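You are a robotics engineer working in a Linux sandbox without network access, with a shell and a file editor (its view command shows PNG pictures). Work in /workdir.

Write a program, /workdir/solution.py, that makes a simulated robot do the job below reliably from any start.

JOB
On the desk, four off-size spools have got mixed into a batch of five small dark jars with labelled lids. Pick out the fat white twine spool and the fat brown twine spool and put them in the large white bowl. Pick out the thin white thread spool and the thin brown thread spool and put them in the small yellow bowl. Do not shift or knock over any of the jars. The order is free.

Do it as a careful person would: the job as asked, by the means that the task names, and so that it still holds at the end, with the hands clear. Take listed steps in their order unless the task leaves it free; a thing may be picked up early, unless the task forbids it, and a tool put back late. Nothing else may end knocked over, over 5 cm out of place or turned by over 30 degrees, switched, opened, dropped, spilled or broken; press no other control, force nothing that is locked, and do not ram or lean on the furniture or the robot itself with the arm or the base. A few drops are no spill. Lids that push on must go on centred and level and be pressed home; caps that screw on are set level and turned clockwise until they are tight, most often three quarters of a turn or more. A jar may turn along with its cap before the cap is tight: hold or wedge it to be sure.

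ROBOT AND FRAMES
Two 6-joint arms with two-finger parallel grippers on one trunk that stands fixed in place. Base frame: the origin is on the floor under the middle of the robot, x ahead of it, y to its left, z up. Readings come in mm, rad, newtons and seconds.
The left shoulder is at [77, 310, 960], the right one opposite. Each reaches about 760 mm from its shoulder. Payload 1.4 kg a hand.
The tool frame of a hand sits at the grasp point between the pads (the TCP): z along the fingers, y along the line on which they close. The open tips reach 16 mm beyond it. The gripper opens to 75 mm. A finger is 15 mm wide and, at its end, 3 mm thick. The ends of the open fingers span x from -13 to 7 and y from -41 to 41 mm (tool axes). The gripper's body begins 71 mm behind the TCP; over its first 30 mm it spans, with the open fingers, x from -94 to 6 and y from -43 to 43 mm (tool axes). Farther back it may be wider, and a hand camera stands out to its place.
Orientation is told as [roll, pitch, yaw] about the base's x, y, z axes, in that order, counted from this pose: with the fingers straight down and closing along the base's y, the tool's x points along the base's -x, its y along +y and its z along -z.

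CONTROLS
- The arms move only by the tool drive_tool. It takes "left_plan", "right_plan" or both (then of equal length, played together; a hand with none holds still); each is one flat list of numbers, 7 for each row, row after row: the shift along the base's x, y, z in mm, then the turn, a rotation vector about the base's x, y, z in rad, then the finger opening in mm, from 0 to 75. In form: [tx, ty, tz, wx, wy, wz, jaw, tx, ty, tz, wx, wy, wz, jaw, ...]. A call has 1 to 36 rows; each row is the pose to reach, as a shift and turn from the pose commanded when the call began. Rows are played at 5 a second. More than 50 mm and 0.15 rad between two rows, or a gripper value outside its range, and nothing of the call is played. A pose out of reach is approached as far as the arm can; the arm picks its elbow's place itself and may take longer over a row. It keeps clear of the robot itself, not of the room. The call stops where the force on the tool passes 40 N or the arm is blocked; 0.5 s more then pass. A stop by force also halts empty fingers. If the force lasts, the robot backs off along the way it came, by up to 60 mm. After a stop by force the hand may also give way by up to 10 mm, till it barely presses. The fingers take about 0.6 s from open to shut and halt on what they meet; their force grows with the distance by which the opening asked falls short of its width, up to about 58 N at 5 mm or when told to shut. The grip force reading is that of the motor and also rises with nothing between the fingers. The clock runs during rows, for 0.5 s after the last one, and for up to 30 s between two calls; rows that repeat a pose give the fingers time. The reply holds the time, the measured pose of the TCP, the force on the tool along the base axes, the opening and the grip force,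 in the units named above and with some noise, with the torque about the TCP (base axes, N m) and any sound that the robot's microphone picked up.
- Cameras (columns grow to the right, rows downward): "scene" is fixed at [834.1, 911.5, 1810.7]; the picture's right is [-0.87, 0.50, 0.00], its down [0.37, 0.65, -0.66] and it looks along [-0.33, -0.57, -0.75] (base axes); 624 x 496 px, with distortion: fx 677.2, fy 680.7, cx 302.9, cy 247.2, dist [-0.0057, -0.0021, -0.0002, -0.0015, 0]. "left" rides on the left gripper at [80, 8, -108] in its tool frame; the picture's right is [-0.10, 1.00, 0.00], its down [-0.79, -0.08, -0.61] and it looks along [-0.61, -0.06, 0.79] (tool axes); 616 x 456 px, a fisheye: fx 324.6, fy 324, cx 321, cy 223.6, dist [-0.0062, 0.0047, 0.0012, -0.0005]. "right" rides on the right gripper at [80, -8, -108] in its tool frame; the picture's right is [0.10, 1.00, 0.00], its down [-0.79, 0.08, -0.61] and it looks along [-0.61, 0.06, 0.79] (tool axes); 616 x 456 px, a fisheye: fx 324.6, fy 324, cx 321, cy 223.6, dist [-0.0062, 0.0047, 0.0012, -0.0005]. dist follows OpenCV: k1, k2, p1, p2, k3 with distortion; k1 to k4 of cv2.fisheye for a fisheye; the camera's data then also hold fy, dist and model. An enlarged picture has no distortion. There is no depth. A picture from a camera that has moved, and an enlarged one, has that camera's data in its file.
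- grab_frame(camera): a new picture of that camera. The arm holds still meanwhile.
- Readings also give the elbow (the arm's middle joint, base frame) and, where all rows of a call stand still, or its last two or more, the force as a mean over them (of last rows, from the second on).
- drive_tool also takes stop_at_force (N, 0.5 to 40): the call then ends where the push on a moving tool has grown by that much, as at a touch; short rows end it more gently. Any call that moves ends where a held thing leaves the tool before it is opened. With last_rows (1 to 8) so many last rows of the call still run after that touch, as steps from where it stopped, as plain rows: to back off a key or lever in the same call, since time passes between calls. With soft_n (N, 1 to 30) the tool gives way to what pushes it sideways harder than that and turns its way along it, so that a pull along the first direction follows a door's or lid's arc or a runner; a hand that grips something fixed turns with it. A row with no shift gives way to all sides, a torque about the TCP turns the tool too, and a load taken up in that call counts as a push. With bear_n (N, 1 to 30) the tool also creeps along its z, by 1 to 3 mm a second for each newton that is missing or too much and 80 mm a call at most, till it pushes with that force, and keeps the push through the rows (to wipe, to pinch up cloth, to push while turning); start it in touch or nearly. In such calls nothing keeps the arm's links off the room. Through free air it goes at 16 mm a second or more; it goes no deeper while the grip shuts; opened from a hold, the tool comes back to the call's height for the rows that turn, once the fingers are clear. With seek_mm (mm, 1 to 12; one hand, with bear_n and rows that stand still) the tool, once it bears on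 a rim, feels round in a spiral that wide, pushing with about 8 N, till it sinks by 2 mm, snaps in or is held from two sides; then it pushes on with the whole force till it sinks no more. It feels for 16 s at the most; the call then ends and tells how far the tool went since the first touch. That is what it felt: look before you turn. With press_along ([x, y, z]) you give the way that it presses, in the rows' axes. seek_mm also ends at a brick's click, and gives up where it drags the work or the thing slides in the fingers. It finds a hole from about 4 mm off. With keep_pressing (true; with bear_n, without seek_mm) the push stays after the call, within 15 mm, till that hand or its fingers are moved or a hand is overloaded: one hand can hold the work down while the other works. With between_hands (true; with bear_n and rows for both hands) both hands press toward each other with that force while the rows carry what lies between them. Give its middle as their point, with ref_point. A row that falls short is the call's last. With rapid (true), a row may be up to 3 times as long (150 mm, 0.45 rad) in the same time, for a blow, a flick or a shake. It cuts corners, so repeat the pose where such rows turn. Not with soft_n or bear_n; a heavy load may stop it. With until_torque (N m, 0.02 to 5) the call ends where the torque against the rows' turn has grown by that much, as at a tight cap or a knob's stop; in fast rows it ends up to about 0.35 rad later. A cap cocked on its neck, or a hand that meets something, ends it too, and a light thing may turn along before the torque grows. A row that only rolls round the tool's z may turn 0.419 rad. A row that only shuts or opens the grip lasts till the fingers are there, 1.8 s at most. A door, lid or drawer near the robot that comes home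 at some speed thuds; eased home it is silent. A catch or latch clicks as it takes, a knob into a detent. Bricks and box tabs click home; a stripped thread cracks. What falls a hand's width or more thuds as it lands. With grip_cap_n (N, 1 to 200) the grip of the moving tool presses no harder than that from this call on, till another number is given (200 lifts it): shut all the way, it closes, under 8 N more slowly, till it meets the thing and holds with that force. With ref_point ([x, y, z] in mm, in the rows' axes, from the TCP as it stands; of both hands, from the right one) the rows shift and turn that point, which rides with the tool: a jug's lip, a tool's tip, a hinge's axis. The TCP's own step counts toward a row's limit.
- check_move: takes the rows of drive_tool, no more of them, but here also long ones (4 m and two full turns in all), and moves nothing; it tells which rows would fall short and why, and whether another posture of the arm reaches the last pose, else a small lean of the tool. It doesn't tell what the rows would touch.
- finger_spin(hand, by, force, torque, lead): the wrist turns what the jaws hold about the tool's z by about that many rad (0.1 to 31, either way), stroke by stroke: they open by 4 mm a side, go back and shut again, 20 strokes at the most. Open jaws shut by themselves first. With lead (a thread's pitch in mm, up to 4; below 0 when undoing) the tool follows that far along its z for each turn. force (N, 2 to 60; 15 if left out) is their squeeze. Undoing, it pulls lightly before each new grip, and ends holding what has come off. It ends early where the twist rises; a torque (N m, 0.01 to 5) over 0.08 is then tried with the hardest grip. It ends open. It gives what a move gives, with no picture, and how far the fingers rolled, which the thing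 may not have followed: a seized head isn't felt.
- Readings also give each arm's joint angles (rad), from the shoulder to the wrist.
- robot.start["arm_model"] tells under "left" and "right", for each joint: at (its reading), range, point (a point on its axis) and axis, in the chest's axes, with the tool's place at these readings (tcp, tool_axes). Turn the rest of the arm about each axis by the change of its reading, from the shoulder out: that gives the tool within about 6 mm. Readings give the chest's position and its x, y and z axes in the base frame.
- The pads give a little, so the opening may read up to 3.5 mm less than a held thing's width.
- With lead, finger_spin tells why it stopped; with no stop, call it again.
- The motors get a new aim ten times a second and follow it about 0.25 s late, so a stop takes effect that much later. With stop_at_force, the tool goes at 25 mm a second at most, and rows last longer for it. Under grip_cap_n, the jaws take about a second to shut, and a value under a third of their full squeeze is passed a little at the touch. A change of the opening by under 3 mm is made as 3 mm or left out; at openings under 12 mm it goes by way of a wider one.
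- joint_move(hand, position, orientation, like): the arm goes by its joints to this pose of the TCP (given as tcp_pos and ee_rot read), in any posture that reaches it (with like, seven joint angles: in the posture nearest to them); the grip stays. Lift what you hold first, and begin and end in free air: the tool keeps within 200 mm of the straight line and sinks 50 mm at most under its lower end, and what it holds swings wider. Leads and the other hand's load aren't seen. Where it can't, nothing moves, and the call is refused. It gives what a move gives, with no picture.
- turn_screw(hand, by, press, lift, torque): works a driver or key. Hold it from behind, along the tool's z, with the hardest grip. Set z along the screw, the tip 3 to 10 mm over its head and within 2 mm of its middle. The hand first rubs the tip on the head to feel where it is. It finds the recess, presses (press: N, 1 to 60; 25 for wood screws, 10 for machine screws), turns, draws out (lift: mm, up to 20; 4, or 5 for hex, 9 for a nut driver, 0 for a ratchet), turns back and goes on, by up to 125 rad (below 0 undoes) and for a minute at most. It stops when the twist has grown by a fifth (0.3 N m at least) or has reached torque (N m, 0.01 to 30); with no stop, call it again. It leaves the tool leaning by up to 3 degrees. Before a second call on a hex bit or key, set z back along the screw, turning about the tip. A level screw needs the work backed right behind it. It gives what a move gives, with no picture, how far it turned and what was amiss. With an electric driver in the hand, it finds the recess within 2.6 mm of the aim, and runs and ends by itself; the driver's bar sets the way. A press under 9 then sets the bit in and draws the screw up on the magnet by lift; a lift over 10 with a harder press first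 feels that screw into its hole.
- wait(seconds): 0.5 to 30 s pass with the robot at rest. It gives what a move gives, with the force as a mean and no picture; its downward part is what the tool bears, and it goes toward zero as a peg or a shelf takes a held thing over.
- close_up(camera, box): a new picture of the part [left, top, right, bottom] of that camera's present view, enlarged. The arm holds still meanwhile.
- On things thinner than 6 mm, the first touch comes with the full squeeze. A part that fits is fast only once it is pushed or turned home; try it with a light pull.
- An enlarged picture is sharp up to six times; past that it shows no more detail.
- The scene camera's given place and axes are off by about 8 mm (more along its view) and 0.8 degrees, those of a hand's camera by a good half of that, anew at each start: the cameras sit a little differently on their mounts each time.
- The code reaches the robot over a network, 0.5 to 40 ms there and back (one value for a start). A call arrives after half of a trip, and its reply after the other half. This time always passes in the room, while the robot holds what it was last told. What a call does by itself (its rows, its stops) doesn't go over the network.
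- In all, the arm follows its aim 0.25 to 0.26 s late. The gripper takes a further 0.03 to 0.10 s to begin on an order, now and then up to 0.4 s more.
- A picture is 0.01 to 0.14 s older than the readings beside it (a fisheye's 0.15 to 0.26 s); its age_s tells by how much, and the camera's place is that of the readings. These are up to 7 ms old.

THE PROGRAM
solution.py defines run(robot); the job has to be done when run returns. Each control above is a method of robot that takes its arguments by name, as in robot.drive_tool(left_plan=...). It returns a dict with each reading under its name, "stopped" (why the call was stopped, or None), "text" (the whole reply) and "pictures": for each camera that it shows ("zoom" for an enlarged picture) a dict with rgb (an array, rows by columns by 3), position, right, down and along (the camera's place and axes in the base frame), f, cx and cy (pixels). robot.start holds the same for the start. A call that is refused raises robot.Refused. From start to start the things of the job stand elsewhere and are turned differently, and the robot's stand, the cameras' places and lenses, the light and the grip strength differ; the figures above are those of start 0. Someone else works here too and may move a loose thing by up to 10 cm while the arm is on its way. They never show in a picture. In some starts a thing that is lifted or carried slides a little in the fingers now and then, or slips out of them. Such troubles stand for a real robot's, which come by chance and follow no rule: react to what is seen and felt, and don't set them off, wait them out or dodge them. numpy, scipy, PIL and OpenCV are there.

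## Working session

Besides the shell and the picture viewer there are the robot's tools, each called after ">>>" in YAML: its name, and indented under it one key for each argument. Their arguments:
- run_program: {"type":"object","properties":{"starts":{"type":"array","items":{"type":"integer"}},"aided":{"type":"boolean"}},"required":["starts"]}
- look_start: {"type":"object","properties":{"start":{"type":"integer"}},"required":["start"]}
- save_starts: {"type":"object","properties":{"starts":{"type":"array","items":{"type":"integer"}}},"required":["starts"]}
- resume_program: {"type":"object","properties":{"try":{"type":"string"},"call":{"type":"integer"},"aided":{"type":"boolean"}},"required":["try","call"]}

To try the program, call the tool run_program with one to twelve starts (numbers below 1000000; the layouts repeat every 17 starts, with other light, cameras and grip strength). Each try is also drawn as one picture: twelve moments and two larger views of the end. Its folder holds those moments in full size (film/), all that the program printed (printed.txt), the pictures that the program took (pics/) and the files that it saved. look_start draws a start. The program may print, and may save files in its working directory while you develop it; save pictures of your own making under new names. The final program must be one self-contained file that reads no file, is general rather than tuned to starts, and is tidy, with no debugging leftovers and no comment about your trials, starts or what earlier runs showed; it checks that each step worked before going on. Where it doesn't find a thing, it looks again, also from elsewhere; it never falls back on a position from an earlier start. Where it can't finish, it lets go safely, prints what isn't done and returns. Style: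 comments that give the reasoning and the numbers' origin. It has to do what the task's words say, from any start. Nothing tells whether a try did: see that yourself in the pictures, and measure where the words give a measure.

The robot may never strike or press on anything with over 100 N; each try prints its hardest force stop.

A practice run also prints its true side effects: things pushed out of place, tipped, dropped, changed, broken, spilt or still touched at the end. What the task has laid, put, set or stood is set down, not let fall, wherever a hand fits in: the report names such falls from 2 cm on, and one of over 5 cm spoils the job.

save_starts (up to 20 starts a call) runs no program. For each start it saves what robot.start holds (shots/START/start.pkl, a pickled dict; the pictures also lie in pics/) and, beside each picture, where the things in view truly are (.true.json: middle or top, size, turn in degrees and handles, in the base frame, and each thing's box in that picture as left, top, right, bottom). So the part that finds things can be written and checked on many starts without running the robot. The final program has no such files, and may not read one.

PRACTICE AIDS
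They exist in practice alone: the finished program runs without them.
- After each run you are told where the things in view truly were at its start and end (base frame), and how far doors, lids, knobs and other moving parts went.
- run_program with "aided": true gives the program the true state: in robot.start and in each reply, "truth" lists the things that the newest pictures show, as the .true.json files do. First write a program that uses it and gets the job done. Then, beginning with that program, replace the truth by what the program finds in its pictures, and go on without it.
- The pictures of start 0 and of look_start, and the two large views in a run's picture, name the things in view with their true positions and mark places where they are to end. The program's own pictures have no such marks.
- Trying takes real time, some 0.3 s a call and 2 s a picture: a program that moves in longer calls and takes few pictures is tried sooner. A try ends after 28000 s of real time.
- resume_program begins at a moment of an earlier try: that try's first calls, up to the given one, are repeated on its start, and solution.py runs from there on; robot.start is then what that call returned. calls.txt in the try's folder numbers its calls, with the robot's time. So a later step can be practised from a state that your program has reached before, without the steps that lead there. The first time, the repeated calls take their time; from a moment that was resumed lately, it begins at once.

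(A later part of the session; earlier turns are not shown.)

```bash
cd /workdir && cat p1.py
```

```text
"""Sort four spools out of a batch of jars: the twine into the white bowl, the thread into the yellow.

All things of the job are round and of known size, so their outlines are fitted to the pictures.
The scene camera gives a first map of the desk. The joint readings are too rough to work between
the jars (some mm and up to 6 degrees off), so before every close move the hand's camera is fitted
to that map too. That tells where the fingers truly are, and whether a thing has been moved.

Lengths are in mm and angles in rad, in the base frame unless said otherwise.
"""
import copy
from collections import namedtuple

import cv2
import numpy as np
from scipy.spatial.transform import Rotation

UP = np.array([0., 0., 1.])
DESK_Z = 760.                          # the desk's top
FOLDER_Z = 791.                        # the top of the blue folder on which the batch stands
RIM_Z = 812.                           # the rims of the bowls
FOLDER_SIZE = np.array([310., 235.])
AREA = (360., -540., 860., 540.)       # x0, y0, x1, y1: the part of the desk that the arms can serve


def unit(v):
    return v / np.maximum(np.linalg.norm(v, axis=-1, keepdims=True), 1e-9)


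def dot(a, b):
    return (a * b).sum(-1)


def turn(rotation_vector):
    return Rotation.from_rotvec(rotation_vector).as_matrix()


def turn_between(axes_from, axes_to):
    return Rotation.from_matrix(axes_to @ np.swapaxes(axes_from, -1, -2)).as_rotvec()


def heading(yaw):
    return np.stack([np.cos(yaw), np.sin(yaw), 0 * yaw], -1)


def grid(area, step):
    x, y = np.meshgrid(np.arange(area[0], area[2], step), np.arange(area[1], area[3], step), indexing='ij')
    return np.stack([x, y], -1)


def square(centre, half):
    return centre[0] - half, centre[1] - half, centre[0] + half, centre[1] + half


# ---------------------------------------------------------------------------------------------
# What the things look like

# Boxes in (L, a, b) of CIE Lab, with a and b in percent of L + 16 so that shade hardly changes them.
# A white wall gets a wider box than a white top, as it takes on the tint of the desk or the folder.
COLOURS = {
    'white': ((18, -5, -8), (101, 6, 14)),
    'white wall': ((18, -6, -34), (101, 18, 30)),
    'black': ((0, -10, -55), (20, 25, 25)),
    'tan': ((7, -9, 18), (101, 16, 48)),
    'brown': ((6, 7, 0), (82, 34, 52)),
    'dark brown': ((2, 12, 5), (42, 40, 65)),
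    'yellow': ((13, -18, 44), (101, 38, 95)),
}
YELLOW_CAST = np.array([0, 10, 45])    # in the yellow bowl a wall's a and b may be higher by this much
LIGHT, DARK, EITHER = 1, -1, 0         # how the inner side of an edge compares with the outer

# A thing in plain sight scores 0.45 to 0.8, a chance likeness under 0.4 and an empty place under 0.2.
SURE, FAIR = .38, .24

Edges = namedtuple('Edges', 'place along out shade shown')


def colour_match(lab, name, cast):
    """1 inside the colour's box, fading out over about 5 units."""
    low, high = COLOURS[name]
    c = np.concatenate([lab[..., :1], 100 * lab[..., 1:] / (lab[..., :1] + 16)], -1)
    return np.exp(-((c - np.clip(c, low, high + cast)) ** 2).sum(-1) / 5 ** 2)


class Shape:
    """A solid of revolution, with sizes measured in enlarged pictures.

    profile: (radius, height) corners from the middle of the foot, outward and up, to the middle of the top.
    lines:   {corner: shade} for circles that show as an edge wherever they face the camera.
    rims:    {corner: shade} for circles that show only as part of the silhouette.
    walls:   {corner: shade} for the silhouette of the wall that rises from that corner.
    patches: (colour, corner, fraction of the way to the next corner) where the colour is tested.
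    hollow:  a bowl's inside, as (radius, height) corners.
    """

    def __init__(self, profile, lines, rims, walls, patches, hollow=None):
        self.profile = np.array(profile, float)
        self.lines, self.rims, self.walls, self.patches = lines, rims, walls, patches
        self.hollow = None if hollow is None else np.array(hollow, float)
        self.radius, self.height = self.profile.max(0)
        self.slopes = unit(np.diff(self.profile, axis=0))
        self.spacing = np.sqrt(self.radius)     # between edge points: 20 to 60 of them round a thing

    def _frame(self, middle, axis, eye):
        """For n poses: a function that places (radius, height, angle from the eye's side), and the eye's (r, h)."""
        foot = middle - axis * self.height / 2
        eye_h = dot(eye - foot, axis)[:, None]
        flat = eye - foot - eye_h * axis
        near = unit(flat)
        side = np.cross(axis, near)

        def put(r, h, angle):
            out = np.cos(angle)[..., None] * near[:, None] + np.sin(angle)[..., None] * side[:, None]
            return foot[:, None] + np.asarray(h)[..., None] * axis[:, None] + np.asarray(r)[..., None] * out, out
        return put, np.linalg.norm(flat, axis=1)[:, None] + 1e-6, eye_h

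    def _facing(self, face, r, h, angle, eye_r, eye_h):
        """The cosine between a face's normal and the way to the eye."""
        dr, dh = self.slopes[face]
        return (dh * (eye_r * np.cos(angle) - r) - dr * (eye_h - h)) / np.hypot(eye_r, eye_h - h)

    def edges(self, middle, axis, eye):
        """The m edge points of each of n poses, as seen from the eye; every field is (n, m) or (n, m, 3)."""
        put, eye_r, eye_h = self._frame(middle, axis, eye)
        parts = []
        for corner, shade in {**self.lines, **self.rims}.items():
            r, h = self.profile[corner]
            angle = np.linspace(0, 2 * np.pi, int(2 * np.pi * r / self.spacing), endpoint=False)
            below, above = (self._facing(face, r, h, angle, eye_r, eye_h) > 0 for face in (corner - 1, corner))
            place, out = put(r, h, angle)
            (dr, dh), (next_dr, next_dh) = self.slopes[corner - 1:corner + 1]
            shown = (below != above) & (dr * next_dh > dh * next_dr)    # a hollow corner makes no silhouette
            if corner in self.lines:
                shown |= below & (self._facing(corner, r, h, angle, eye_r, eye_h) > .1)
            parts.append((place, np.cross(axis[:, None], out), out, np.full(shown.shape, shade), shown))
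        for corner, shade in self.walls.items():
            (r, h0), (_, h1) = self.profile[corner:corner + 2]
            h = np.arange(h0 + self.spacing / 2, h1, self.spacing)
            angle = np.arccos(np.minimum(r / eye_r, 1)) * np.repeat([-1, 1], len(h))
            place, out = put(r, np.tile(h, 2), angle)
            parts.append((place, axis[:, None] + 0 * out, out, np.full(angle.shape, shade), abs(angle) > .3))
        return Edges(*(np.concatenate(field, 1) for field in zip(*parts)))

    def colour_points(self, middle, axis, eye):
        """For each patch: its colour, its points (n, 5, 3) and which of them face the eye."""
        put, eye_r, eye_h = self._frame(middle, axis, eye)
        for colour, corner, fraction in self.patches:
            r, h = self.profile[corner] + fraction * (self.profile[corner + 1] - self.profile[corner])
            angle = np.linspace(-1, 1, 5) * (.7 if self.slopes[corner, 1] else 2.5)
            yield colour, put(r, h, angle)[0], self._facing(corner, r, h, angle, eye_r, eye_h) > .25


def thread_spool(colour):
    """Thread between two white flanges."""
    return Shape([(0, 0), (13.3, 0), (13.3, 3), (11.8, 3), (11.8, 49), (13.3, 49), (13.3, 52), (0, 52)],
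                 {6: EITHER}, {1: LIGHT, 5: EITHER}, {3: EITHER}, [('white', 6, .5), (colour, 3, .35), (colour, 3, .7)])


def twine_spool(top, wall):
    """A ball of twine with round shoulders; its tan core stands out by 4 mm at both ends."""
    return Shape([(0, 0), (11.3, 0), (11.3, 4), (21.2, 4), (24.5, 8.5), (24.5, 53.5), (21.2, 58), (11.3, 58),
                  (11.3, 62), (0, 62)], {7: EITHER, 8: EITHER}, dict.fromkeys((3, 4, 5, 6), EITHER), {4: EITHER},
                 [('tan', 8, .5), (top, 6, .3), (wall, 4, .35), (wall, 4, .7)])


def bowl(radius, height, colour, hollow):
    """To the cameras a bowl is its rim and the colour within it."""
    return Shape([(0, 0), (.5 * radius, 0), (.85 * radius, .45 * height), (radius, height), (0, height)],
                 {3: EITHER}, {}, {}, [(colour, 3, .15), (colour, 3, .3)], hollow)


SHAPES = {
    # A jar is told by its black lid and the white middle of its label.
    'jar': Shape([(0, 0), (19, 0), (19, 39), (20.5, 39), (20.5, 51), (13.4, 51), (0, 51)],
                 {5: LIGHT}, {4: DARK}, {3: DARK}, [('white', 5, .35), ('black', 3, .5)]),
    'white thread spool': thread_spool('white wall'),
    'brown thread spool': thread_spool('dark brown'),
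    'white twine spool': twine_spool('white', 'white wall'),
    'brown twine spool': twine_spool('brown', 'brown'),
    'white bowl': bowl(94, 52, 'white wall', [(0, 6), (38, 6), (62, 13), (79, 27), (90, 52)]),
    'yellow bowl': bowl(59.7, 51, 'yellow', [(0, 6), (24, 6), (39, 13), (50, 27), (56, 51)]),
}


class Thing:
    def __init__(self, name, middle, axis=UP):
        self.name, self.shape = name, SHAPES[name]
        self.middle, self.axis = np.array(middle, float), np.array(axis, float)
        self.slack = np.zeros(6)        # how far it may be shifted and turned from this pose (one sigma)
        self.score = 0.                 # how well it matched the last picture
        self.in_sight = 0.              # the share of its outline that this could show
        self.seen = False               # whether any picture has shown it there

    @property
    def is_bowl(self):
        return self.shape.hollow is not None

    @property
    def upright(self):
        return self.axis[2] > .8

    def stands_on(self, level):
        return self.upright and abs(self.middle[2] - self.shape.height / 2 - level) < .5

    def encloses(self, places):
        """In plan, whether these places lie well within its rim."""
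        return np.linalg.norm((places - self.middle)[..., :2], axis=-1) < self.shape.radius - 8

    def edges(self, eye):
        return Edges(*(field[0] for field in self.shape.edges(self.middle[None], self.axis[None], eye)))

    def rings(self, profile=None):
        """The corners of its profile (or of another) swept round its axis: (corners, 20, 3)."""
        u = unit(np.cross(self.axis, UP if abs(self.axis[2]) < .9 else [1., 0., 0.]))
        angle = np.linspace(0, 2 * np.pi, 20, endpoint=False)[:, None]
        out = np.cos(angle) * u + np.sin(angle) * np.cross(self.axis, u)
        r, h = np.transpose(self.shape.profile if profile is None else profile)[..., None, None]
        return self.middle + (h - self.shape.height / 2) * self.axis + r * out

    def hull(self):
        """Points on the cylinder that encloses it."""
        return self.rings([(self.shape.radius, h) for h in np.linspace(0, self.shape.height, 5)]).reshape(-1, 3)

    def span(self, way):
        """Its width along these directions."""
        cosine = np.minimum(abs(way @ self.axis), 1)
        return self.shape.height * cosine + 2 * self.shape.radius * np.sqrt(1 - cosine ** 2)

    def top_at(self, xy):
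        """The height of its upper surface over these places, 0 beside it."""
        shape, d = self.shape, xy - self.middle[:2]
        if self.upright:
            r = np.linalg.norm(d, axis=-1)
            h = np.interp(r, *shape.hollow.T) if self.is_bowl else shape.height
            lean = (1 - self.axis[2] ** 2) ** .5 * shape.height / 2
            return np.where(r < shape.radius + lean, self.middle[2] - shape.height / 2 + h, 0)
        way = unit(self.axis[:2])
        along, across = d @ way, d @ [-way[1], way[0]]
        bulge = np.sqrt(np.maximum(shape.radius ** 2 - across ** 2, 0))
        return np.where((abs(along) < shape.height / 2) & (bulge > 0), self.middle[2] + along * self.axis[2] + bulge, 0)


# ---------------------------------------------------------------------------------------------
# Fitting outlines to pictures

def sample(image, uv, border=cv2.BORDER_REPLICATE, blend=cv2.INTER_LINEAR):
    """The image's values at any array of pixel places (folded into rows, as cv2.remap limits their length)."""
    flat = uv.reshape(-1, 2).astype(np.float32)
    folded = np.resize(flat, (len(flat) // 1024 + 1, 1024, 2))
    values = cv2.remap(image, folded, None, blend, borderMode=border)
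    return values.reshape(-1, *image.shape[2:])[:len(flat)].reshape(uv.shape[:-1] + image.shape[2:])


class View:
    """A picture and its camera, whose pose (eye, axes) can be corrected by fitting."""

    def __init__(self, picture):
        self.eye = np.array(picture['position'], float)
        self.axes = Rotation.from_matrix(np.array([picture[k] for k in ('right', 'down', 'along')]).T).as_matrix()
        self.f = np.array([picture['f'], picture.get('fy', picture['f'])])
        self.centre = np.array([picture['cx'], picture['cy']])
        self.fisheye = picture['dist'] if picture.get('model') == 'fisheye' else None
        smooth = cv2.GaussianBlur(picture['rgb'].astype(np.float32) / 255, (0, 0), .7)
        self.lab = cv2.cvtColor(smooth, cv2.COLOR_RGB2Lab)
        self.blind = np.zeros(self.lab.shape[:2], np.uint8)     # 1 where the robot is in the way
        self._fields = {}

    def lens(self, c):
        if self.fisheye is None:
            return self.centre + self.f * c[..., :2] / np.maximum(c[..., 2:], 1)
        r = np.hypot(c[..., 0], c[..., 1]) + 1e-9
        angle = np.arctan2(r, c[..., 2])
        bent = angle * np.polyval([*self.fisheye[::-1], 1], angle ** 2)
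        return self.centre + self.f * c[..., :2] * (bent / r)[..., None]

    def project(self, points):
        return self.lens((points - self.eye) @ self.axes)

    def move(self, change, pivot):
        """Shift the camera by change[:3] and turn it by change[3:] about the pivot."""
        self.eye = pivot + turn(change[3:]) @ (self.eye - pivot) + change[:3]
        self.axes = turn(change[3:]) @ self.axes

    def paint(self, image, points, value):
        corners = np.clip(self.project(points.reshape(-1, 3)), -3000, 3000).round().astype(np.int32)
        cv2.fillConvexPoly(image, cv2.convexHull(corners), value)

    def range_to(self, middle):
        """Of two things on a desk, the one that is nearer in plan hides the other."""
        return np.linalg.norm((middle - self.eye)[..., :2], axis=-1) + 1

    def cover(self, things):
        """For each pixel the range of the nearest of these things; 0 for the robot and the picture's margin."""
        cover = np.where(self.blind, 0, 1e4).astype(np.float32)
        for thing in things:
            layer, distance = np.full_like(cover, 1e4), float(self.range_to(thing.middle))
            self.paint(layer, thing.rings(), max(distance - thing.is_bowl * thing.shape.radius, 1))
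            if thing.is_bowl:                   # through its mouth one sees as far as its far wall
                self.paint(layer, thing.rings()[-2], distance + .7 * thing.shape.radius)
            cover = np.minimum(cover, layer)
        return cv2.erode(cover, np.ones((5, 5)), borderValue=0)

    def sees(self, cover, uv, middle, shape):
        own = self.range_to(middle) - (shape.hollow is not None) * shape.radius
        return sample(cover, uv, cv2.BORDER_CONSTANT) > np.maximum(own[..., None] - .5, .5)

    def edge_pixels(self, edges):
        """Where edge points lie in the picture, and their outward normals there."""
        uv = self.project(edges.place)
        along = unit(self.project(edges.place + edges.along) - uv)
        normal = np.stack([along[..., 1], -along[..., 0]], -1)
        return uv, normal * np.sign(dot(normal, self.project(edges.place + edges.out) - uv))[..., None]

    def edge_support(self, uv, normal, shade, blur):
        """Near 1 on an edge that runs and is shaded as expected, however faint; near 0 elsewhere.

        A blur of some pixels lets an edge be felt from that far off.
        """
        if not self._fields:
            gx, gy = (cv2.Sobel(self.lab, cv2.CV_32F, dx, 1 - dx, scale=1 / 8) for dx in (1, 0))
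            xx, yy, xy = dot(gx, gx), dot(gy, gy), dot(gx, gy)
            total = xx + yy + 1.5 ** 2          # slopes under 1.5 Lab units a pixel are grain
            crest = np.sqrt((xx + yy) / (cv2.dilate(xx + yy, np.ones((5, 5))) + 1e-3))
            self._fields[0] = crest[..., None] * np.dstack(
                [(xx - yy) / total, 2 * xy / total, gx[..., 0] / np.sqrt(total), gy[..., 0] / np.sqrt(total)])
        if blur not in self._fields:
            self._fields[blur] = cv2.GaussianBlur(self._fields[0], (0, 0), blur)
        field, nx, ny = sample(self._fields[blur], uv), normal[..., 0], normal[..., 1]
        runs = field[..., 0] * (nx * nx - ny * ny) + field[..., 1] * 2 * nx * ny
        return np.where(shade == EITHER, runs, (runs - shade * dot(field[..., 2:], normal)) / 2)

    def nearest_edges(self, uv, normal, shade, reach):
        """How many pixels along each normal the nearest fitting edge lies, and a weight for its strength."""
        offsets = np.arange(-reach - 1.5, reach + 1.6, .5)
        line = sample(self.lab, uv[:, None] + offsets[:, None] * normal[:, None])
        slope = (line[:, 4:] - line[:, :-4]) / 2
        strength = np.linalg.norm(slope, axis=2) * (slope[..., 0] * shade[:, None] <= 0)
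        before, here, after, offsets = strength[:, :-2], strength[:, 1:-1], strength[:, 2:], offsets[3:-3]
        merit = (here >= before) * (here > after) * here / (here + 4) * np.exp(-2 * (offsets / reach) ** 2)
        best = np.arange(len(uv)), merit.argmax(1)
        between = .25 * (after - before)[best] / np.maximum((2 * here - before - after)[best], 1e-3)
        weight = (merit[best] > 0) * here[best] ** 2 / (here[best] ** 2 + 2 ** 2)
        return offsets[best[1]] + np.clip(between, -.5, .5), weight

    def seen_edges(self, things, others=()):
        """The edge points of the things that nothing hides, and the index of each point's thing."""
        cover, parts = self.cover([*things, *others]), []
        for thing in things:
            edges = thing.edges(self.eye)
            seen = edges.shown & self.sees(cover, self.project(edges.place), thing.middle, thing.shape)
            parts.append([field[seen] for field in edges])
        owner = np.repeat(np.arange(len(things)), [len(part[0]) for part in parts])
        return Edges(*(np.concatenate(field) for field in zip(*parts))), owner

    def colour_score(self, shape, middle, axis, cover, others):
        """How well n poses of a shape match in colour; a hidden patch counts as a fair match."""
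        score = np.ones(len(middle))
        cast = sum(bowl.encloses(middle)[:, None, None] * YELLOW_CAST for bowl in others if bowl.name == 'yellow bowl')
        for colour, points, facing in shape.colour_points(middle, axis, self.eye):
            uv = self.project(points)
            seen = facing & self.sees(cover, uv, middle, shape)
            match = colour_match(sample(self.lab, uv), colour, cast * np.array(colour != 'white'))
            score *= ((seen * match).sum(1) + .45) / (seen.sum(1) + .5)
        return score

    def edge_score(self, shape, middle, axis, cover, blur=0):
        """How well n poses of a shape match in outline, and the share of each outline that is in sight."""
        edges = shape.edges(middle, axis, self.eye)
        uv, normal = self.edge_pixels(edges)
        seen = edges.shown & self.sees(cover, uv, middle, shape)
        support = self.edge_support(uv, normal, edges.shade, blur)
        count, whole = seen.sum(1), edges.shown.sum(1)
        return (seen * support).sum(1) / (.55 * count + .45 * whole + 1), count / np.maximum(whole, 1)

    def judge(self, thing, others):
        """Give the thing its score where it is thought to be."""
        pose = thing.shape, thing.middle[None], thing.axis[None], self.cover(others)
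        outline, in_sight = self.edge_score(*pose)
        thing.score, thing.in_sight = outline[0] * np.sqrt(self.colour_score(*pose, others)[0]), in_sight[0]
        thing.seen |= thing.score > FAIR

    def align(self, edges, pivot, spread):
        """Search the camera's pose, about `spread` round the present one, by breeding the best guesses."""
        rng = np.random.default_rng(0)
        normal = self.edge_pixels(edges)[1]
        pool = rng.normal(size=(3000, 6)) * spread
        for blur in (6, 4, 4, 2.5, 2.5, 1.5, 1.5):
            local = ((edges.place - pivot - pool[:, None, :3]) @ turn(pool[:, 3:]) + pivot - self.eye) @ self.axes
            uv = self.lens(local)
            free = sample(1 - self.blind, uv, cv2.BORDER_CONSTANT)
            score = (self.edge_support(uv, normal, edges.shade, blur) * free).sum(1)
            best = pool[np.argsort(-score * np.exp(-.01 * ((pool / spread) ** 2).sum(1)))[:60]]
            a, b, c = rng.integers(len(best), size=(3, 700))
            stir = rng.normal(size=(700, 6)) * spread * blur / 100
            pool = np.vstack([best, best[a // 2] + (best[b] - best[c]) / 2 + stir])
        self.move(best[0], pivot)

    def refine(self, edges_now, things, prior, pivot):
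        """Move the camera and the things until the outlines lie on the picture's edges.

        This is a Kalman update, repeated while the search for edges narrows. The unknowns are a shift and a
        turn of the camera and then of each thing; prior is their covariance, and the new one is returned.
        """
        total, identity = np.zeros(len(prior)), np.eye(len(prior))
        for reach in (5, 4, 3, 3, 2, 2):
            edges, owner = edges_now()
            uv, normal = self.edge_pixels(edges)
            miss, weight = self.nearest_edges(uv, normal, edges.shade, reach)
            pull = np.stack([dot(self.project(edges.place + step) - uv, normal) for step in np.eye(3)], 1)
            slopes = np.hstack([-pull, -np.cross(edges.place - pivot, pull)] + [
                np.hstack([pull, np.cross(edges.place - thing.middle, pull)]) * (owner == i)[:, None]
                for i, thing in enumerate(things)])
            change = 0 * total
            for _ in range(3):
                # Stray edges count less (Cauchy); 2 px a point allows for errors that neighbours share.
                trust = weight / (1 + ((miss - slopes @ change) / (.35 * reach)) ** 2) / 2 ** 2
                information = slopes.T @ (trust[:, None] * slopes)
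                posterior = np.linalg.solve(identity + prior @ information, prior)
                change = posterior @ (slopes.T @ (trust * miss) + information @ total) - total
            total += change
            self.move(change[:6], pivot)
            for thing, part in zip(things, change[6:].reshape(-1, 6)):
                thing.middle, thing.axis = thing.middle + part[:3], turn(part[3:]) @ thing.axis
        return (posterior + posterior.T) / 2

    def find(self, name, middle, axis, others, slack_of):
        """The best match for a thing among the given poses, or None.

        The four likeliest are refined before they are compared. In doubt, as one picture hardly
        tells height from distance, a thing is taken to stand, and to stand on the folder.
        """
        shape, cover = SHAPES[name], self.cover(others)
        # Under 0.85 px a mm a spool can't be told from a jar's label; only a bowl may be partly out of view.
        scale = self.f[0] / np.linalg.norm(middle - self.eye, axis=1)
        uv, rim = self.project(middle), 20 if shape.hollow is None else 150
        inside = ((uv > -rim) & (uv < np.add(self.blind.shape[::-1], rim))).all(1)
        tried = np.flatnonzero(inside & ((scale > .85) | (shape.hollow is not None)))
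        score = np.zeros(len(middle) + 1)
        for batch in np.split(tried, range(3000, len(tried), 3000)):
            colour = self.colour_score(shape, middle[batch], axis[batch], cover, others)
            batch, colour = batch[colour > .15], colour[colour > .15]
            if len(batch):
                blur = np.clip(round(1.5 * np.median(scale[tried])), 1, 4)      # half the step between poses
                score[batch] = self.edge_score(shape, middle[batch], axis[batch], cover, blur)[0] * np.sqrt(colour)
        found = []
        while len(found) < 4 and score.max() > .03:
            thing = Thing(name, middle[score.argmax()], axis[score.argmax()])
            score[:-1][np.linalg.norm(middle - thing.middle, axis=1) < 10] = 0
            # Rings on a lid or a flange lie only 3 mm apart, so a finer search has to pick the right one.
            near = thing.middle + np.insert(grid(square((0, 0), 5.5), 1).reshape(-1, 2), 2, 0, 1)
            thing.middle = near[self.edge_score(shape, near, thing.axis + 0 * near, cover, .8)[0].argmax()]
            thing.slack = slack_of(thing)
            prior = np.diag(np.r_[np.zeros(6), thing.slack] ** 2)
            self.refine(lambda: self.seen_edges([thing], others), [thing], prior, self.eye)
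            self.judge(thing, others)
            found.append(thing)
        return max(found, default=None, key=lambda match: match.score + (match.score > SURE) * (
            .06 * match.upright + .25 * match.stands_on(FOLDER_Z)))
```

```bash
cd /workdir && sed -n 1,420p p2.py
```

```text
# ---------------------------------------------------------------------------------------------
# The map of the desk

# Which hand takes which spool where: each bowl stands on the side of one arm, out of the other's reach.
BOWL_FOR = {'white twine spool': 'white bowl', 'brown twine spool': 'white bowl',
            'white thread spool': 'yellow bowl', 'brown thread spool': 'yellow bowl'}
BOWLS = ['white bowl', 'yellow bowl']
EXPECTED = BOWLS + ['jar'] * 5 + list(BOWL_FOR)


class Setback(Exception):
    """A step has not worked; the job goes on from a new look at the desk."""


def is_gone(thing):
    """Whether the last picture has shown its place without it."""
    return thing.in_sight > .55 and thing.score < FAIR * thing.in_sight


class Desk:
    """Where the things stand. Every picture is fitted to this map, and corrects it."""

    def __init__(self):
        self.things = []
        self.folder = None          # its middle and its axes (rows), in plan
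        self.upset = set()          # spools that may be lying on their sides
        self.held = None            # the name of the spool that is in a hand

    def get(self, name):
        return next((thing for thing in self.things if thing.name == name), None)

    def others(self, thing):
        return [other for other in self.things if other is not thing]

    def missing(self):
        known = [thing.name for thing in self.things] + [self.held]
        return sorted({name for name in EXPECTED if known.count(name) < EXPECTED.count(name)})

    def unseen(self):
        """The spools that no picture has shown since they were let go."""
        return [thing.name for thing in self.things if not thing.seen]

    def forget(self, name):
        """Take a spool off the map, to be sought anew in any pose."""
        self.things = self.others(self.get(name))
        self.upset.add(name)

    def bowl_round(self, thing):
        """The bowl that the thing is in, or None."""
        return next((bowl for bowl in self.others(thing) if bowl.is_bowl and bowl.encloses(thing.middle)), None)

    def is_done(self, name):
        spool = self.get(name)
        bowl = spool and self.bowl_round(spool)
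        return bowl is not None and bowl.name == BOWL_FOR[name]

    def find_folder(self, view):
        """Lay the folder's outline over the most blue. Wood counts slightly against it, glare not at all."""
        yellowness = view.lab[..., 2] / (view.lab[..., 0] + 16)
        blue = np.interp(yellowness, [-.3, -.08, .1, .2], [1, 0, 0, -.04]).astype(np.float32)
        best, step = .1, 3
        for yaw in np.radians(np.arange(0, 180, 1.5)):
            axes = turn(yaw * UP).T[:2]
            places = grid(square((0, 0), 400), step) @ axes + (np.mean(AREA[::2]), 0, FOLDER_Z)
            plan = sample(blue, view.project(places), cv2.BORDER_CONSTANT)
            share = cv2.blur(plan, (FOLDER_SIZE[::-1] / step).astype(int), borderType=cv2.BORDER_CONSTANT)
            if share.max() > best:
                best, self.folder = share.max(), (places.reshape(-1, 3)[share.argmax(), :2], axes[:, :2])

    def within_folder(self, xy):
        """How far inside the folder's edge these places lie; negative outside."""
        middle, axes = self.folder
        return (FOLDER_SIZE / 2 - abs((xy - middle) @ axes.T)).min(-1)

    def heights(self, xy, things):
        """The height of the desk, the pile of folders (the lower ones stand out by up to 40 mm) and these things."""
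        height = np.interp(self.within_folder(xy), [-45, -40, -5, 0], [DESK_Z, 772, 785, FOLDER_Z])
        for thing in things:
            top = thing.top_at(xy)
            height = np.where(top > 0, top if thing.is_bowl else np.maximum(height, top), height)
        return height

    def slack_of(self, thing):
        """What stands on the desk or the folder can only be shifted; anything else may also lean and roll."""
        level = thing.stands_on(DESK_Z) or thing.stands_on(FOLDER_Z)
        return np.array([4, 4, 0, 0, 0, 0] if level else [3, 3, 4, .1, .1, .1], float)

    def resting_poses(self, name, area, others):
        """The poses (middles, axes) in which a thing could rest within an area, 3 mm and 15 degrees apart."""
        shape, poses = SHAPES[name], []
        xy = grid((*np.maximum(area[:2], AREA[:2]), *np.minimum(area[2:], AREA[2:])), 3).reshape(-1, 2)

        def apart(other):
            return np.linalg.norm(xy - other.middle[:2], axis=1)

        def axes(*leans):
            ways = heading(np.radians(np.arange(0, 360, 15)))
            return [UP] + [np.sin(a) * way + np.cos(a) * UP for a in np.radians(leans) for way in ways if name in self.upset]

        inside, free = self.within_folder(xy), np.ones(len(xy), bool)
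        if name in BOWLS:
            return np.insert(xy[inside < -20], 2, DESK_Z + shape.height / 2, 1), np.tile(UP, ((inside < -20).sum(), 1))
        for other in others:
            free &= apart(other) > .8 * (shape.radius + other.shape.radius)
        # The folder's outline may be off by some cm, and the lower folders stand out beside it.
        for level, where in ((FOLDER_Z, inside > -40), (775, abs(inside + 22) < 22), (DESK_Z, inside < 0)):
            poses += [(np.insert(xy[where & free], 2, level + Thing(name, UP, axis).span(UP) / 2, 1), axis)
                      for axis in axes(90)]
        for bowl in (other for other in others if other.is_bowl and name in BOWL_FOR):
            spots = xy[apart(bowl) < bowl.shape.radius - 1.5 * shape.radius]
            for axis in axes(20, 45, 70, 90):
                hull = Thing(name, np.zeros(3), axis).hull()
                height = (bowl.top_at(spots[:, None] + hull[:, :2]) - hull[:, 2]).max(1)
                poses.append((np.c_[spots, height][height < bowl.middle[2] + 28], axis))
        return np.vstack([middle for middle, _ in poses]), np.vstack([0 * middle + axis for middle, axis in poses])

    def search(self, view, name, area, others):
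        """The best match for a thing in an area. A view from under 20 degrees above tells too little of distance."""
        middle, axis = self.resting_poses(name, area, others)
        steep = unit(view.eye - middle)[:, 2] > .34
        return view.find(name, middle[steep], axis[steep], others, self.slack_of)

    def register(self, view, pivot, spread):
        """Fit the camera to the map, and the map to the picture. If they don't agree, both stay as they are."""
        if not self.things:
            return False
        things, before = copy.deepcopy(self.things), (view.eye, view.axes)
        view.align(view.seen_edges(things)[0], pivot, spread)
        prior = np.diag(np.concatenate([spread, *(thing.slack for thing in things)]) ** 2)
        doubt = np.sqrt(np.diag(view.refine(lambda: view.seen_edges(things), things, prior, pivot)))
        for thing in things:
            view.judge(thing, set(things) - {thing})
        if sum(thing.score for thing in things) < FAIR * max(sum(thing.in_sight for thing in things), .5):
            view.eye, view.axes = before
            return False
        for thing, fitted, slack in zip(self.things, things, doubt[6:].reshape(-1, 6)):
            # A little slack is kept, since every picture's fit has errors of its own.
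            thing.middle, thing.axis = fitted.middle, fitted.axis
            thing.slack = np.maximum(slack, .4 * self.slack_of(thing))
        return True

    def revise(self, view):
        """Seek each thing that isn't plainly at its place as far round as it may have been moved (100 mm)."""
        changed = False
        for thing in self.things:
            view.judge(thing, self.others(thing))
        for thing in sorted(self.things, key=lambda each: -each.in_sight - each.is_bowl):
            match = thing.score < SURE and self.search(view, thing.name, square(thing.middle, 115), self.others(thing))
            if match:
                # It takes more to move a thing far whose old place hasn't been seen empty.
                near = np.linalg.norm(match.middle - thing.middle) < 20
                if match.score > max(SURE if near or is_gone(thing) else SURE + .12, thing.score + .25):
                    vars(thing).update(vars(match))
                    changed = True
        return changed

    def complete(self, view, names, area=AREA):
        """Add the missing things that the picture shows, the surest first, as it may hide part of the next."""
        while True:
            matches = [self.search(view, name, area, self.things) for name in self.missing() if name in names]
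            best = max(filter(None, matches), key=lambda match: match.score, default=None)
            if best is None or best.score < SURE:
                return
            self.things.append(best)

    def update(self, view, pivot, spreads):
        """Take in a picture, trying the spreads of its camera's pose in turn. Tells whether it fits the map."""
        fits = any(self.register(view, pivot, spread) for spread in spreads)
        if self.revise(view):
            fits = self.register(view, pivot, spreads[0])
        if fits:
            self.complete(view, EXPECTED)
        return fits


class Relief:
    """A height map of the desk, which tells how low the hand can come."""
    STEP = 1.5
    AREA = (AREA[0] - 150, AREA[1] - 60, AREA[2] + 30, AREA[3] + 60)      # the hand's camera trails behind

    def __init__(self, desk, things):
        self.maps = {0: desk.heights(grid(self.AREA, self.STEP), things).astype(np.float32)}

    def lowest(self, position, points, margin):
        """The least height of the TCP above `position` at which points round it pass everything by a margin."""
        if margin not in self.maps:
            size = 2 * round(margin / self.STEP) + 1
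            self.maps[margin] = cv2.dilate(self.maps[0], cv2.getStructuringElement(cv2.MORPH_ELLIPSE, (size, size)))
        cells = (position[..., None, :2] + points[..., :2] - self.AREA[:2]) / self.STEP
        return (sample(self.maps[margin], cells[..., ::-1], blend=cv2.INTER_NEAREST) - points[..., 2]).max(-1)

    def room(self, position, points):
        """How far the points keep from everything to the side, up to 12 mm; negative if they hit something."""
        return 1.5 * sum(self.lowest(position, points, margin) + margin / 4 < position[..., 2]
                         for margin in np.arange(0, 13, 1.5)) - 1.5


class SceneCamera:
    def __init__(self, robot, desk):
        self.robot, self.desk = robot, desk
        self.whole = View(robot.start['pictures']['scene'])
        self.shift, self.twist = np.zeros(3), np.eye(3)     # what takes its given pose to the map's frame

    def zoom(self, area):
        corners = np.array([[x, y, z] for x in area[::2] for y in area[1::2] for z in (DESK_Z, FOLDER_Z + 65)])
        uv = np.clip(self.whole.project(corners), 0, self.whole.blind.shape[::-1])
        box = [int(value) for value in (*uv.min(0), *uv.max(0))]
        if min(box[2] - box[0], box[3] - box[1]) < 30:
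            box = [0, 0, *self.whole.blind.shape[::-1]]
        view = View(self.robot.close_up(camera='scene', box=box)['pictures']['zoom'])
        view.eye, view.axes = view.eye + self.shift, self.twist @ view.axes
        return view

    def look(self, middle, half):
        """Bring the map up to date in a square of the desk."""
        view = self.zoom(square(middle, half))
        eye, axes = view.eye, view.axes
        if self.desk.update(view, np.r_[middle[:2], FOLDER_Z], [np.r_[4, 4, 8, .004, .004, .004]]):
            self.shift, self.twist = self.shift + view.eye - eye, view.axes @ axes.T @ self.twist
        else:
            self.desk.complete(view, EXPECTED)

    def first_map(self):
        view = self.zoom(AREA)
        self.desk.find_folder(view)
        if self.desk.folder is None:
            raise Setback('the folder with the jars is not to be seen')
        self.desk.complete(view, BOWLS)
        area = square(self.desk.folder[0], 165)
        self.desk.complete(self.zoom(area), EXPECTED, area)


# ---------------------------------------------------------------------------------------------
# The arms and hands

DOWN = np.diag([-1., 1., -1.])          # the tool's axes at zero roll, pitch and yaw
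WIDE = 75.                              # the fingers' largest opening
TRAVEL_Z = 910.                         # the fingertips then pass 40 mm over the tallest spool
FRICTION = 12.                          # the joints' friction holds the hand about so far off its ordered height
GRIP_N = 20.                            # ample for a spool of under 100 g, and gentle on its card core

# A finger's sections, measured in pictures: its z and the x of its front edge (tool axes), and its thickness.
# Its back is flat, at x = 6.
FINGER = np.array([(16, -6, 3), (-12, -30, 7), (-34, -52, 15), (-60, -95, 24), (-74, -95, 24)], float)


def tool_axes(yaw, tilt):
    """Fingers that close level and lean forward from straight down by `tilt`, toward the heading `yaw`."""
    angles = np.stack(np.broadcast_arrays(-tilt, yaw), -1)
    return Rotation.from_euler('yz', angles).as_matrix() @ DOWN


def finger_points(opening, sections=FINGER):
    """Points on the faces of both fingers in the tool frame: (2, sections, 10, 3)."""
    return np.array([[[(x, sign * (opening / 2 + y), z) for x in np.linspace(front, 6, 5) for y in (0, thickness)]
                      for z, front, thickness in sections] for sign in (-1, 1)])


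def hand_points(opening):
    """Points on all that can touch something: the fingers, the body's lower edge, the camera and its stalk."""
    depth = np.linspace(0, len(FINGER) - 1, 21)
    sections = np.stack([np.interp(depth, range(len(FINGER)), column) for column in FINGER.T], 1)
    body = [(x, y, z) for x, z in ((6, -71), (20, -101)) for y in range(-60, 61, 15)]
    camera = [(x, y, z) for x in range(20, 96, 15) for y in (-22, 0, 22) for z in (-94, -122)]
    return np.vstack([finger_points(opening, sections).reshape(-1, 3), body, camera])


def finger_outline(opening):
    """The fingers' silhouette from the hand's camera: the inner face's front edge and the back's outer edge."""
    front = [(6, 0, 16)] + [(x, 0, z) for z, x, _ in FINGER[:3]]
    back = [(6, thickness, z) for z, _, thickness in FINGER[:3]]
    parts = []
    for sign in (-1, 1):
        for line, out in ((front, (-1, 0, 1)), (back, (0, sign, 0))):
            corners = np.add(line, (0, opening / 2, 0)) * (1, sign, 1)
            for a, b in zip(corners, corners[1:]):
                parts += [(place, unit(b - a), out, DARK, True) for place in np.linspace(a, b, 12)[1:-1]]
    return Edges(*(np.array(field) for field in zip(*parts)))


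def spun(axes, points):
    """Points of the tool frame as offsets in the base frame, for one or many orientations of the tool."""
    return points @ np.swapaxes(axes, -1, -2)


class Arm:
    """Tells from the robot's own model which poses an arm reaches."""

    def __init__(self, start, side):
        model = start['arm_model'][side]
        chest, origin = np.array(start['chest axes']), np.array(start['chest position'])
        real = np.ptp(model['range'], axis=1) > 0
        self.angles = np.array(model['at'])[real]
        self.points = np.array(model['point'])[real] @ chest + origin
        self.ways = unit(np.array(model['axis'])[real] @ chest)
        self.position = np.array(model['tcp']) @ chest + origin
        self.axes = Rotation.from_matrix((np.array(model['tool_axes']) @ chest).T).as_matrix()
        # Leave the joints some play for corrections. The elbow needs more: bent by under 0.5 rad, the arm shakes.
        self.limits = np.array(model['range'])[real].T + [[.12, .12, .62, .12, .12, .12], [-.12] * 6]

    def bearing(self, position):
        """The heading from the arm's first joint to a place."""
        return np.arctan2(position[..., 1] - self.points[0, 1], position[..., 0] - self.points[0, 0])

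    def reaches(self, position, axes):
        """For n poses: whether damped least squares comes within 1 mm (0.005 rad counts as much)."""
        angles = np.tile(self.angles, (len(position), 1))
        for _ in range(40):
            spin, shift, joints = np.eye(3), np.zeros(3), []
            for point, way, change in zip(self.points, self.ways, (angles - self.angles).T):
                joints.append((spin @ point + shift, spin @ way + 0 * position))
                spin = spin @ turn(np.outer(change, way))
                shift = joints[-1][0] - spin @ point
            tcp = spin @ self.position + shift
            miss = np.hstack([position - tcp, 200 * turn_between(spin @ self.axes, axes)])
            slopes = np.stack([np.hstack([np.cross(way, tcp - point), 200 * way]) for point, way in joints], 1)
            normal = slopes @ np.swapaxes(slopes, 1, 2) + 100 * np.eye(6)
            step = np.linalg.solve(normal, slopes @ miss[..., None])[..., 0]
            angles = np.clip(angles + step / np.maximum(abs(step).max(1, keepdims=True) / .3, 1), *self.limits)
        return np.linalg.norm(miss, axis=1) < 1


class Hand:
    """One hand and its camera. `position` and `axes` are its true pose: the readings, corrected by the last look."""

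    def __init__(self, robot, side, desk):
        self.robot, self.side, self.desk = robot, side, desk
        self.arm = Arm(robot.start, side)
        self.sign = 1 if side == 'left' else -1
        self.shift, self.twist = np.zeros(3), np.eye(3)
        self.opening = WIDE             # as ordered; `width` is as read
        self.lead = 0.                  # how far above the hand's height the ordered one lies
        self.load = None                # the spool between the fingers, in the tool frame
        self.way = np.inf               # how far it has gone since the last look that fitted
        self.calibrated = False
        self.read(robot.start)
        camera = View(robot.start['pictures'][side])
        self.mount = (camera.eye - self.position) @ self.axes, self.axes.T @ camera.axes

    def read(self, reply):
        self.read_position = np.array(reply[f'{self.side}_tcp_pos'])
        self.read_axes = Rotation.from_euler('xyz', reply[f'{self.side}_ee_rot']).as_matrix() @ DOWN
        self.width = reply[f'{self.side}_gripper_width']

    @property
    def position(self):
        return self.read_position + self.shift

    @property
    def axes(self):
        return self.read_axes @ self.twist

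    def reaches(self, position, axes, *heights):
        """For n poses: whether the arm reaches each, and also the places at these heights over it."""
        positions = [position] + [position * (1, 1, 0) + height * UP for height in heights]
        reached = self.arm.reaches(np.vstack(positions) - self.shift, np.vstack([axes @ self.twist.T] * len(positions)))
        return reached.reshape(len(positions), -1).all(0)

    def body(self, opening=None):
        """Points on the hand and what it holds, in the tool frame."""
        points = hand_points(self.width if opening is None else opening)
        return points if self.load is None else np.vstack([points, self.load.hull()])

    def move(self, position=None, axes=None, opening=None, pace=25, **options):
        """Go straight by what is missing to a pose, easing in and out, at `pace` mm a row on average.

        As friction holds the arm back, it stops short where it reverses; the next move makes that up.
        Two rows at rest follow, as the hand's pictures are a quarter of a second old.
        """
        shift = np.zeros(3) if position is None else position - self.position
        spin = np.zeros(3) if axes is None else turn_between(self.axes, axes)
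        self.opening = self.opening if opening is None else float(opening)
        count = int(min(max(np.linalg.norm(shift) / pace, np.linalg.norm(spin) / .08) + 1, 34))
        part = np.minimum(np.arange(1, count + 3) / count, 1)
        rows = np.insert(np.outer(part * part * (3 - 2 * part), np.r_[shift, spin]), 6, self.opening, 1)
        reply = self.robot.drive_tool(**{f'{self.side}_plan': rows.ravel().tolist()}, **options)
        ordered = self.read_position[2] + self.lead + shift[2]
        self.read(reply)
        self.lead = 0. if reply['stopped'] else ordered - self.read_position[2]
        self.way += np.linalg.norm(shift) + 200 * np.linalg.norm(spin)
        if self.load is not None and self.width < 2 * self.load.shape.radius - 9:
            name, self.load, self.desk.held = self.load.name, None, None
            self.desk.upset.add(name)
            raise Setback(f'the {name} has slipped out of the fingers')
        if reply['stopped']:
            raise Setback(f'the {self.side} arm was stopped: {reply["stopped"]}')

    def rise(self, height, pace=25):
        """Go straight up, so far that no level move can then sink below this height."""
        for _ in range(3):
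            missing = height - self.position[2] + np.clip(FRICTION - self.lead, 0, 45)
            if missing < 4:
                return
            self.move(self.position + missing * UP, pace=pace)

    def travel(self, position, axes):
        self.rise(TRAVEL_Z)
        self.move(position, axes)

    def park(self):
        """Beside the robot's shoulder the hand is clear of the desk, the other arm and the scene camera's view."""
        place = self.arm.points[0] * (1, 1, 0) + (170, 180 * self.sign, 1010)
        if self.load is not None:
            self.rise(TRAVEL_Z, pace=12)
        elif np.linalg.norm(place - self.position) > 40:
            self.travel(place, tool_axes(.8 * self.sign, 0.))

    def overlook(self, yaw, distance=440):
        """Go to where the camera overlooks the desk in this direction."""
        self.travel(self.arm.points[0] * (1, 1, 0) + distance * heading(yaw) + 960 * UP, tool_axes(yaw, .26))

    def picture(self):
        """A new picture, with its camera's pose in the tool frame."""
        view = View(self.robot.grab_frame(camera=self.side)['pictures'][self.side])
        view.eye, view.axes = self.mount
        return view

    def calibrate(self, yaw):
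```

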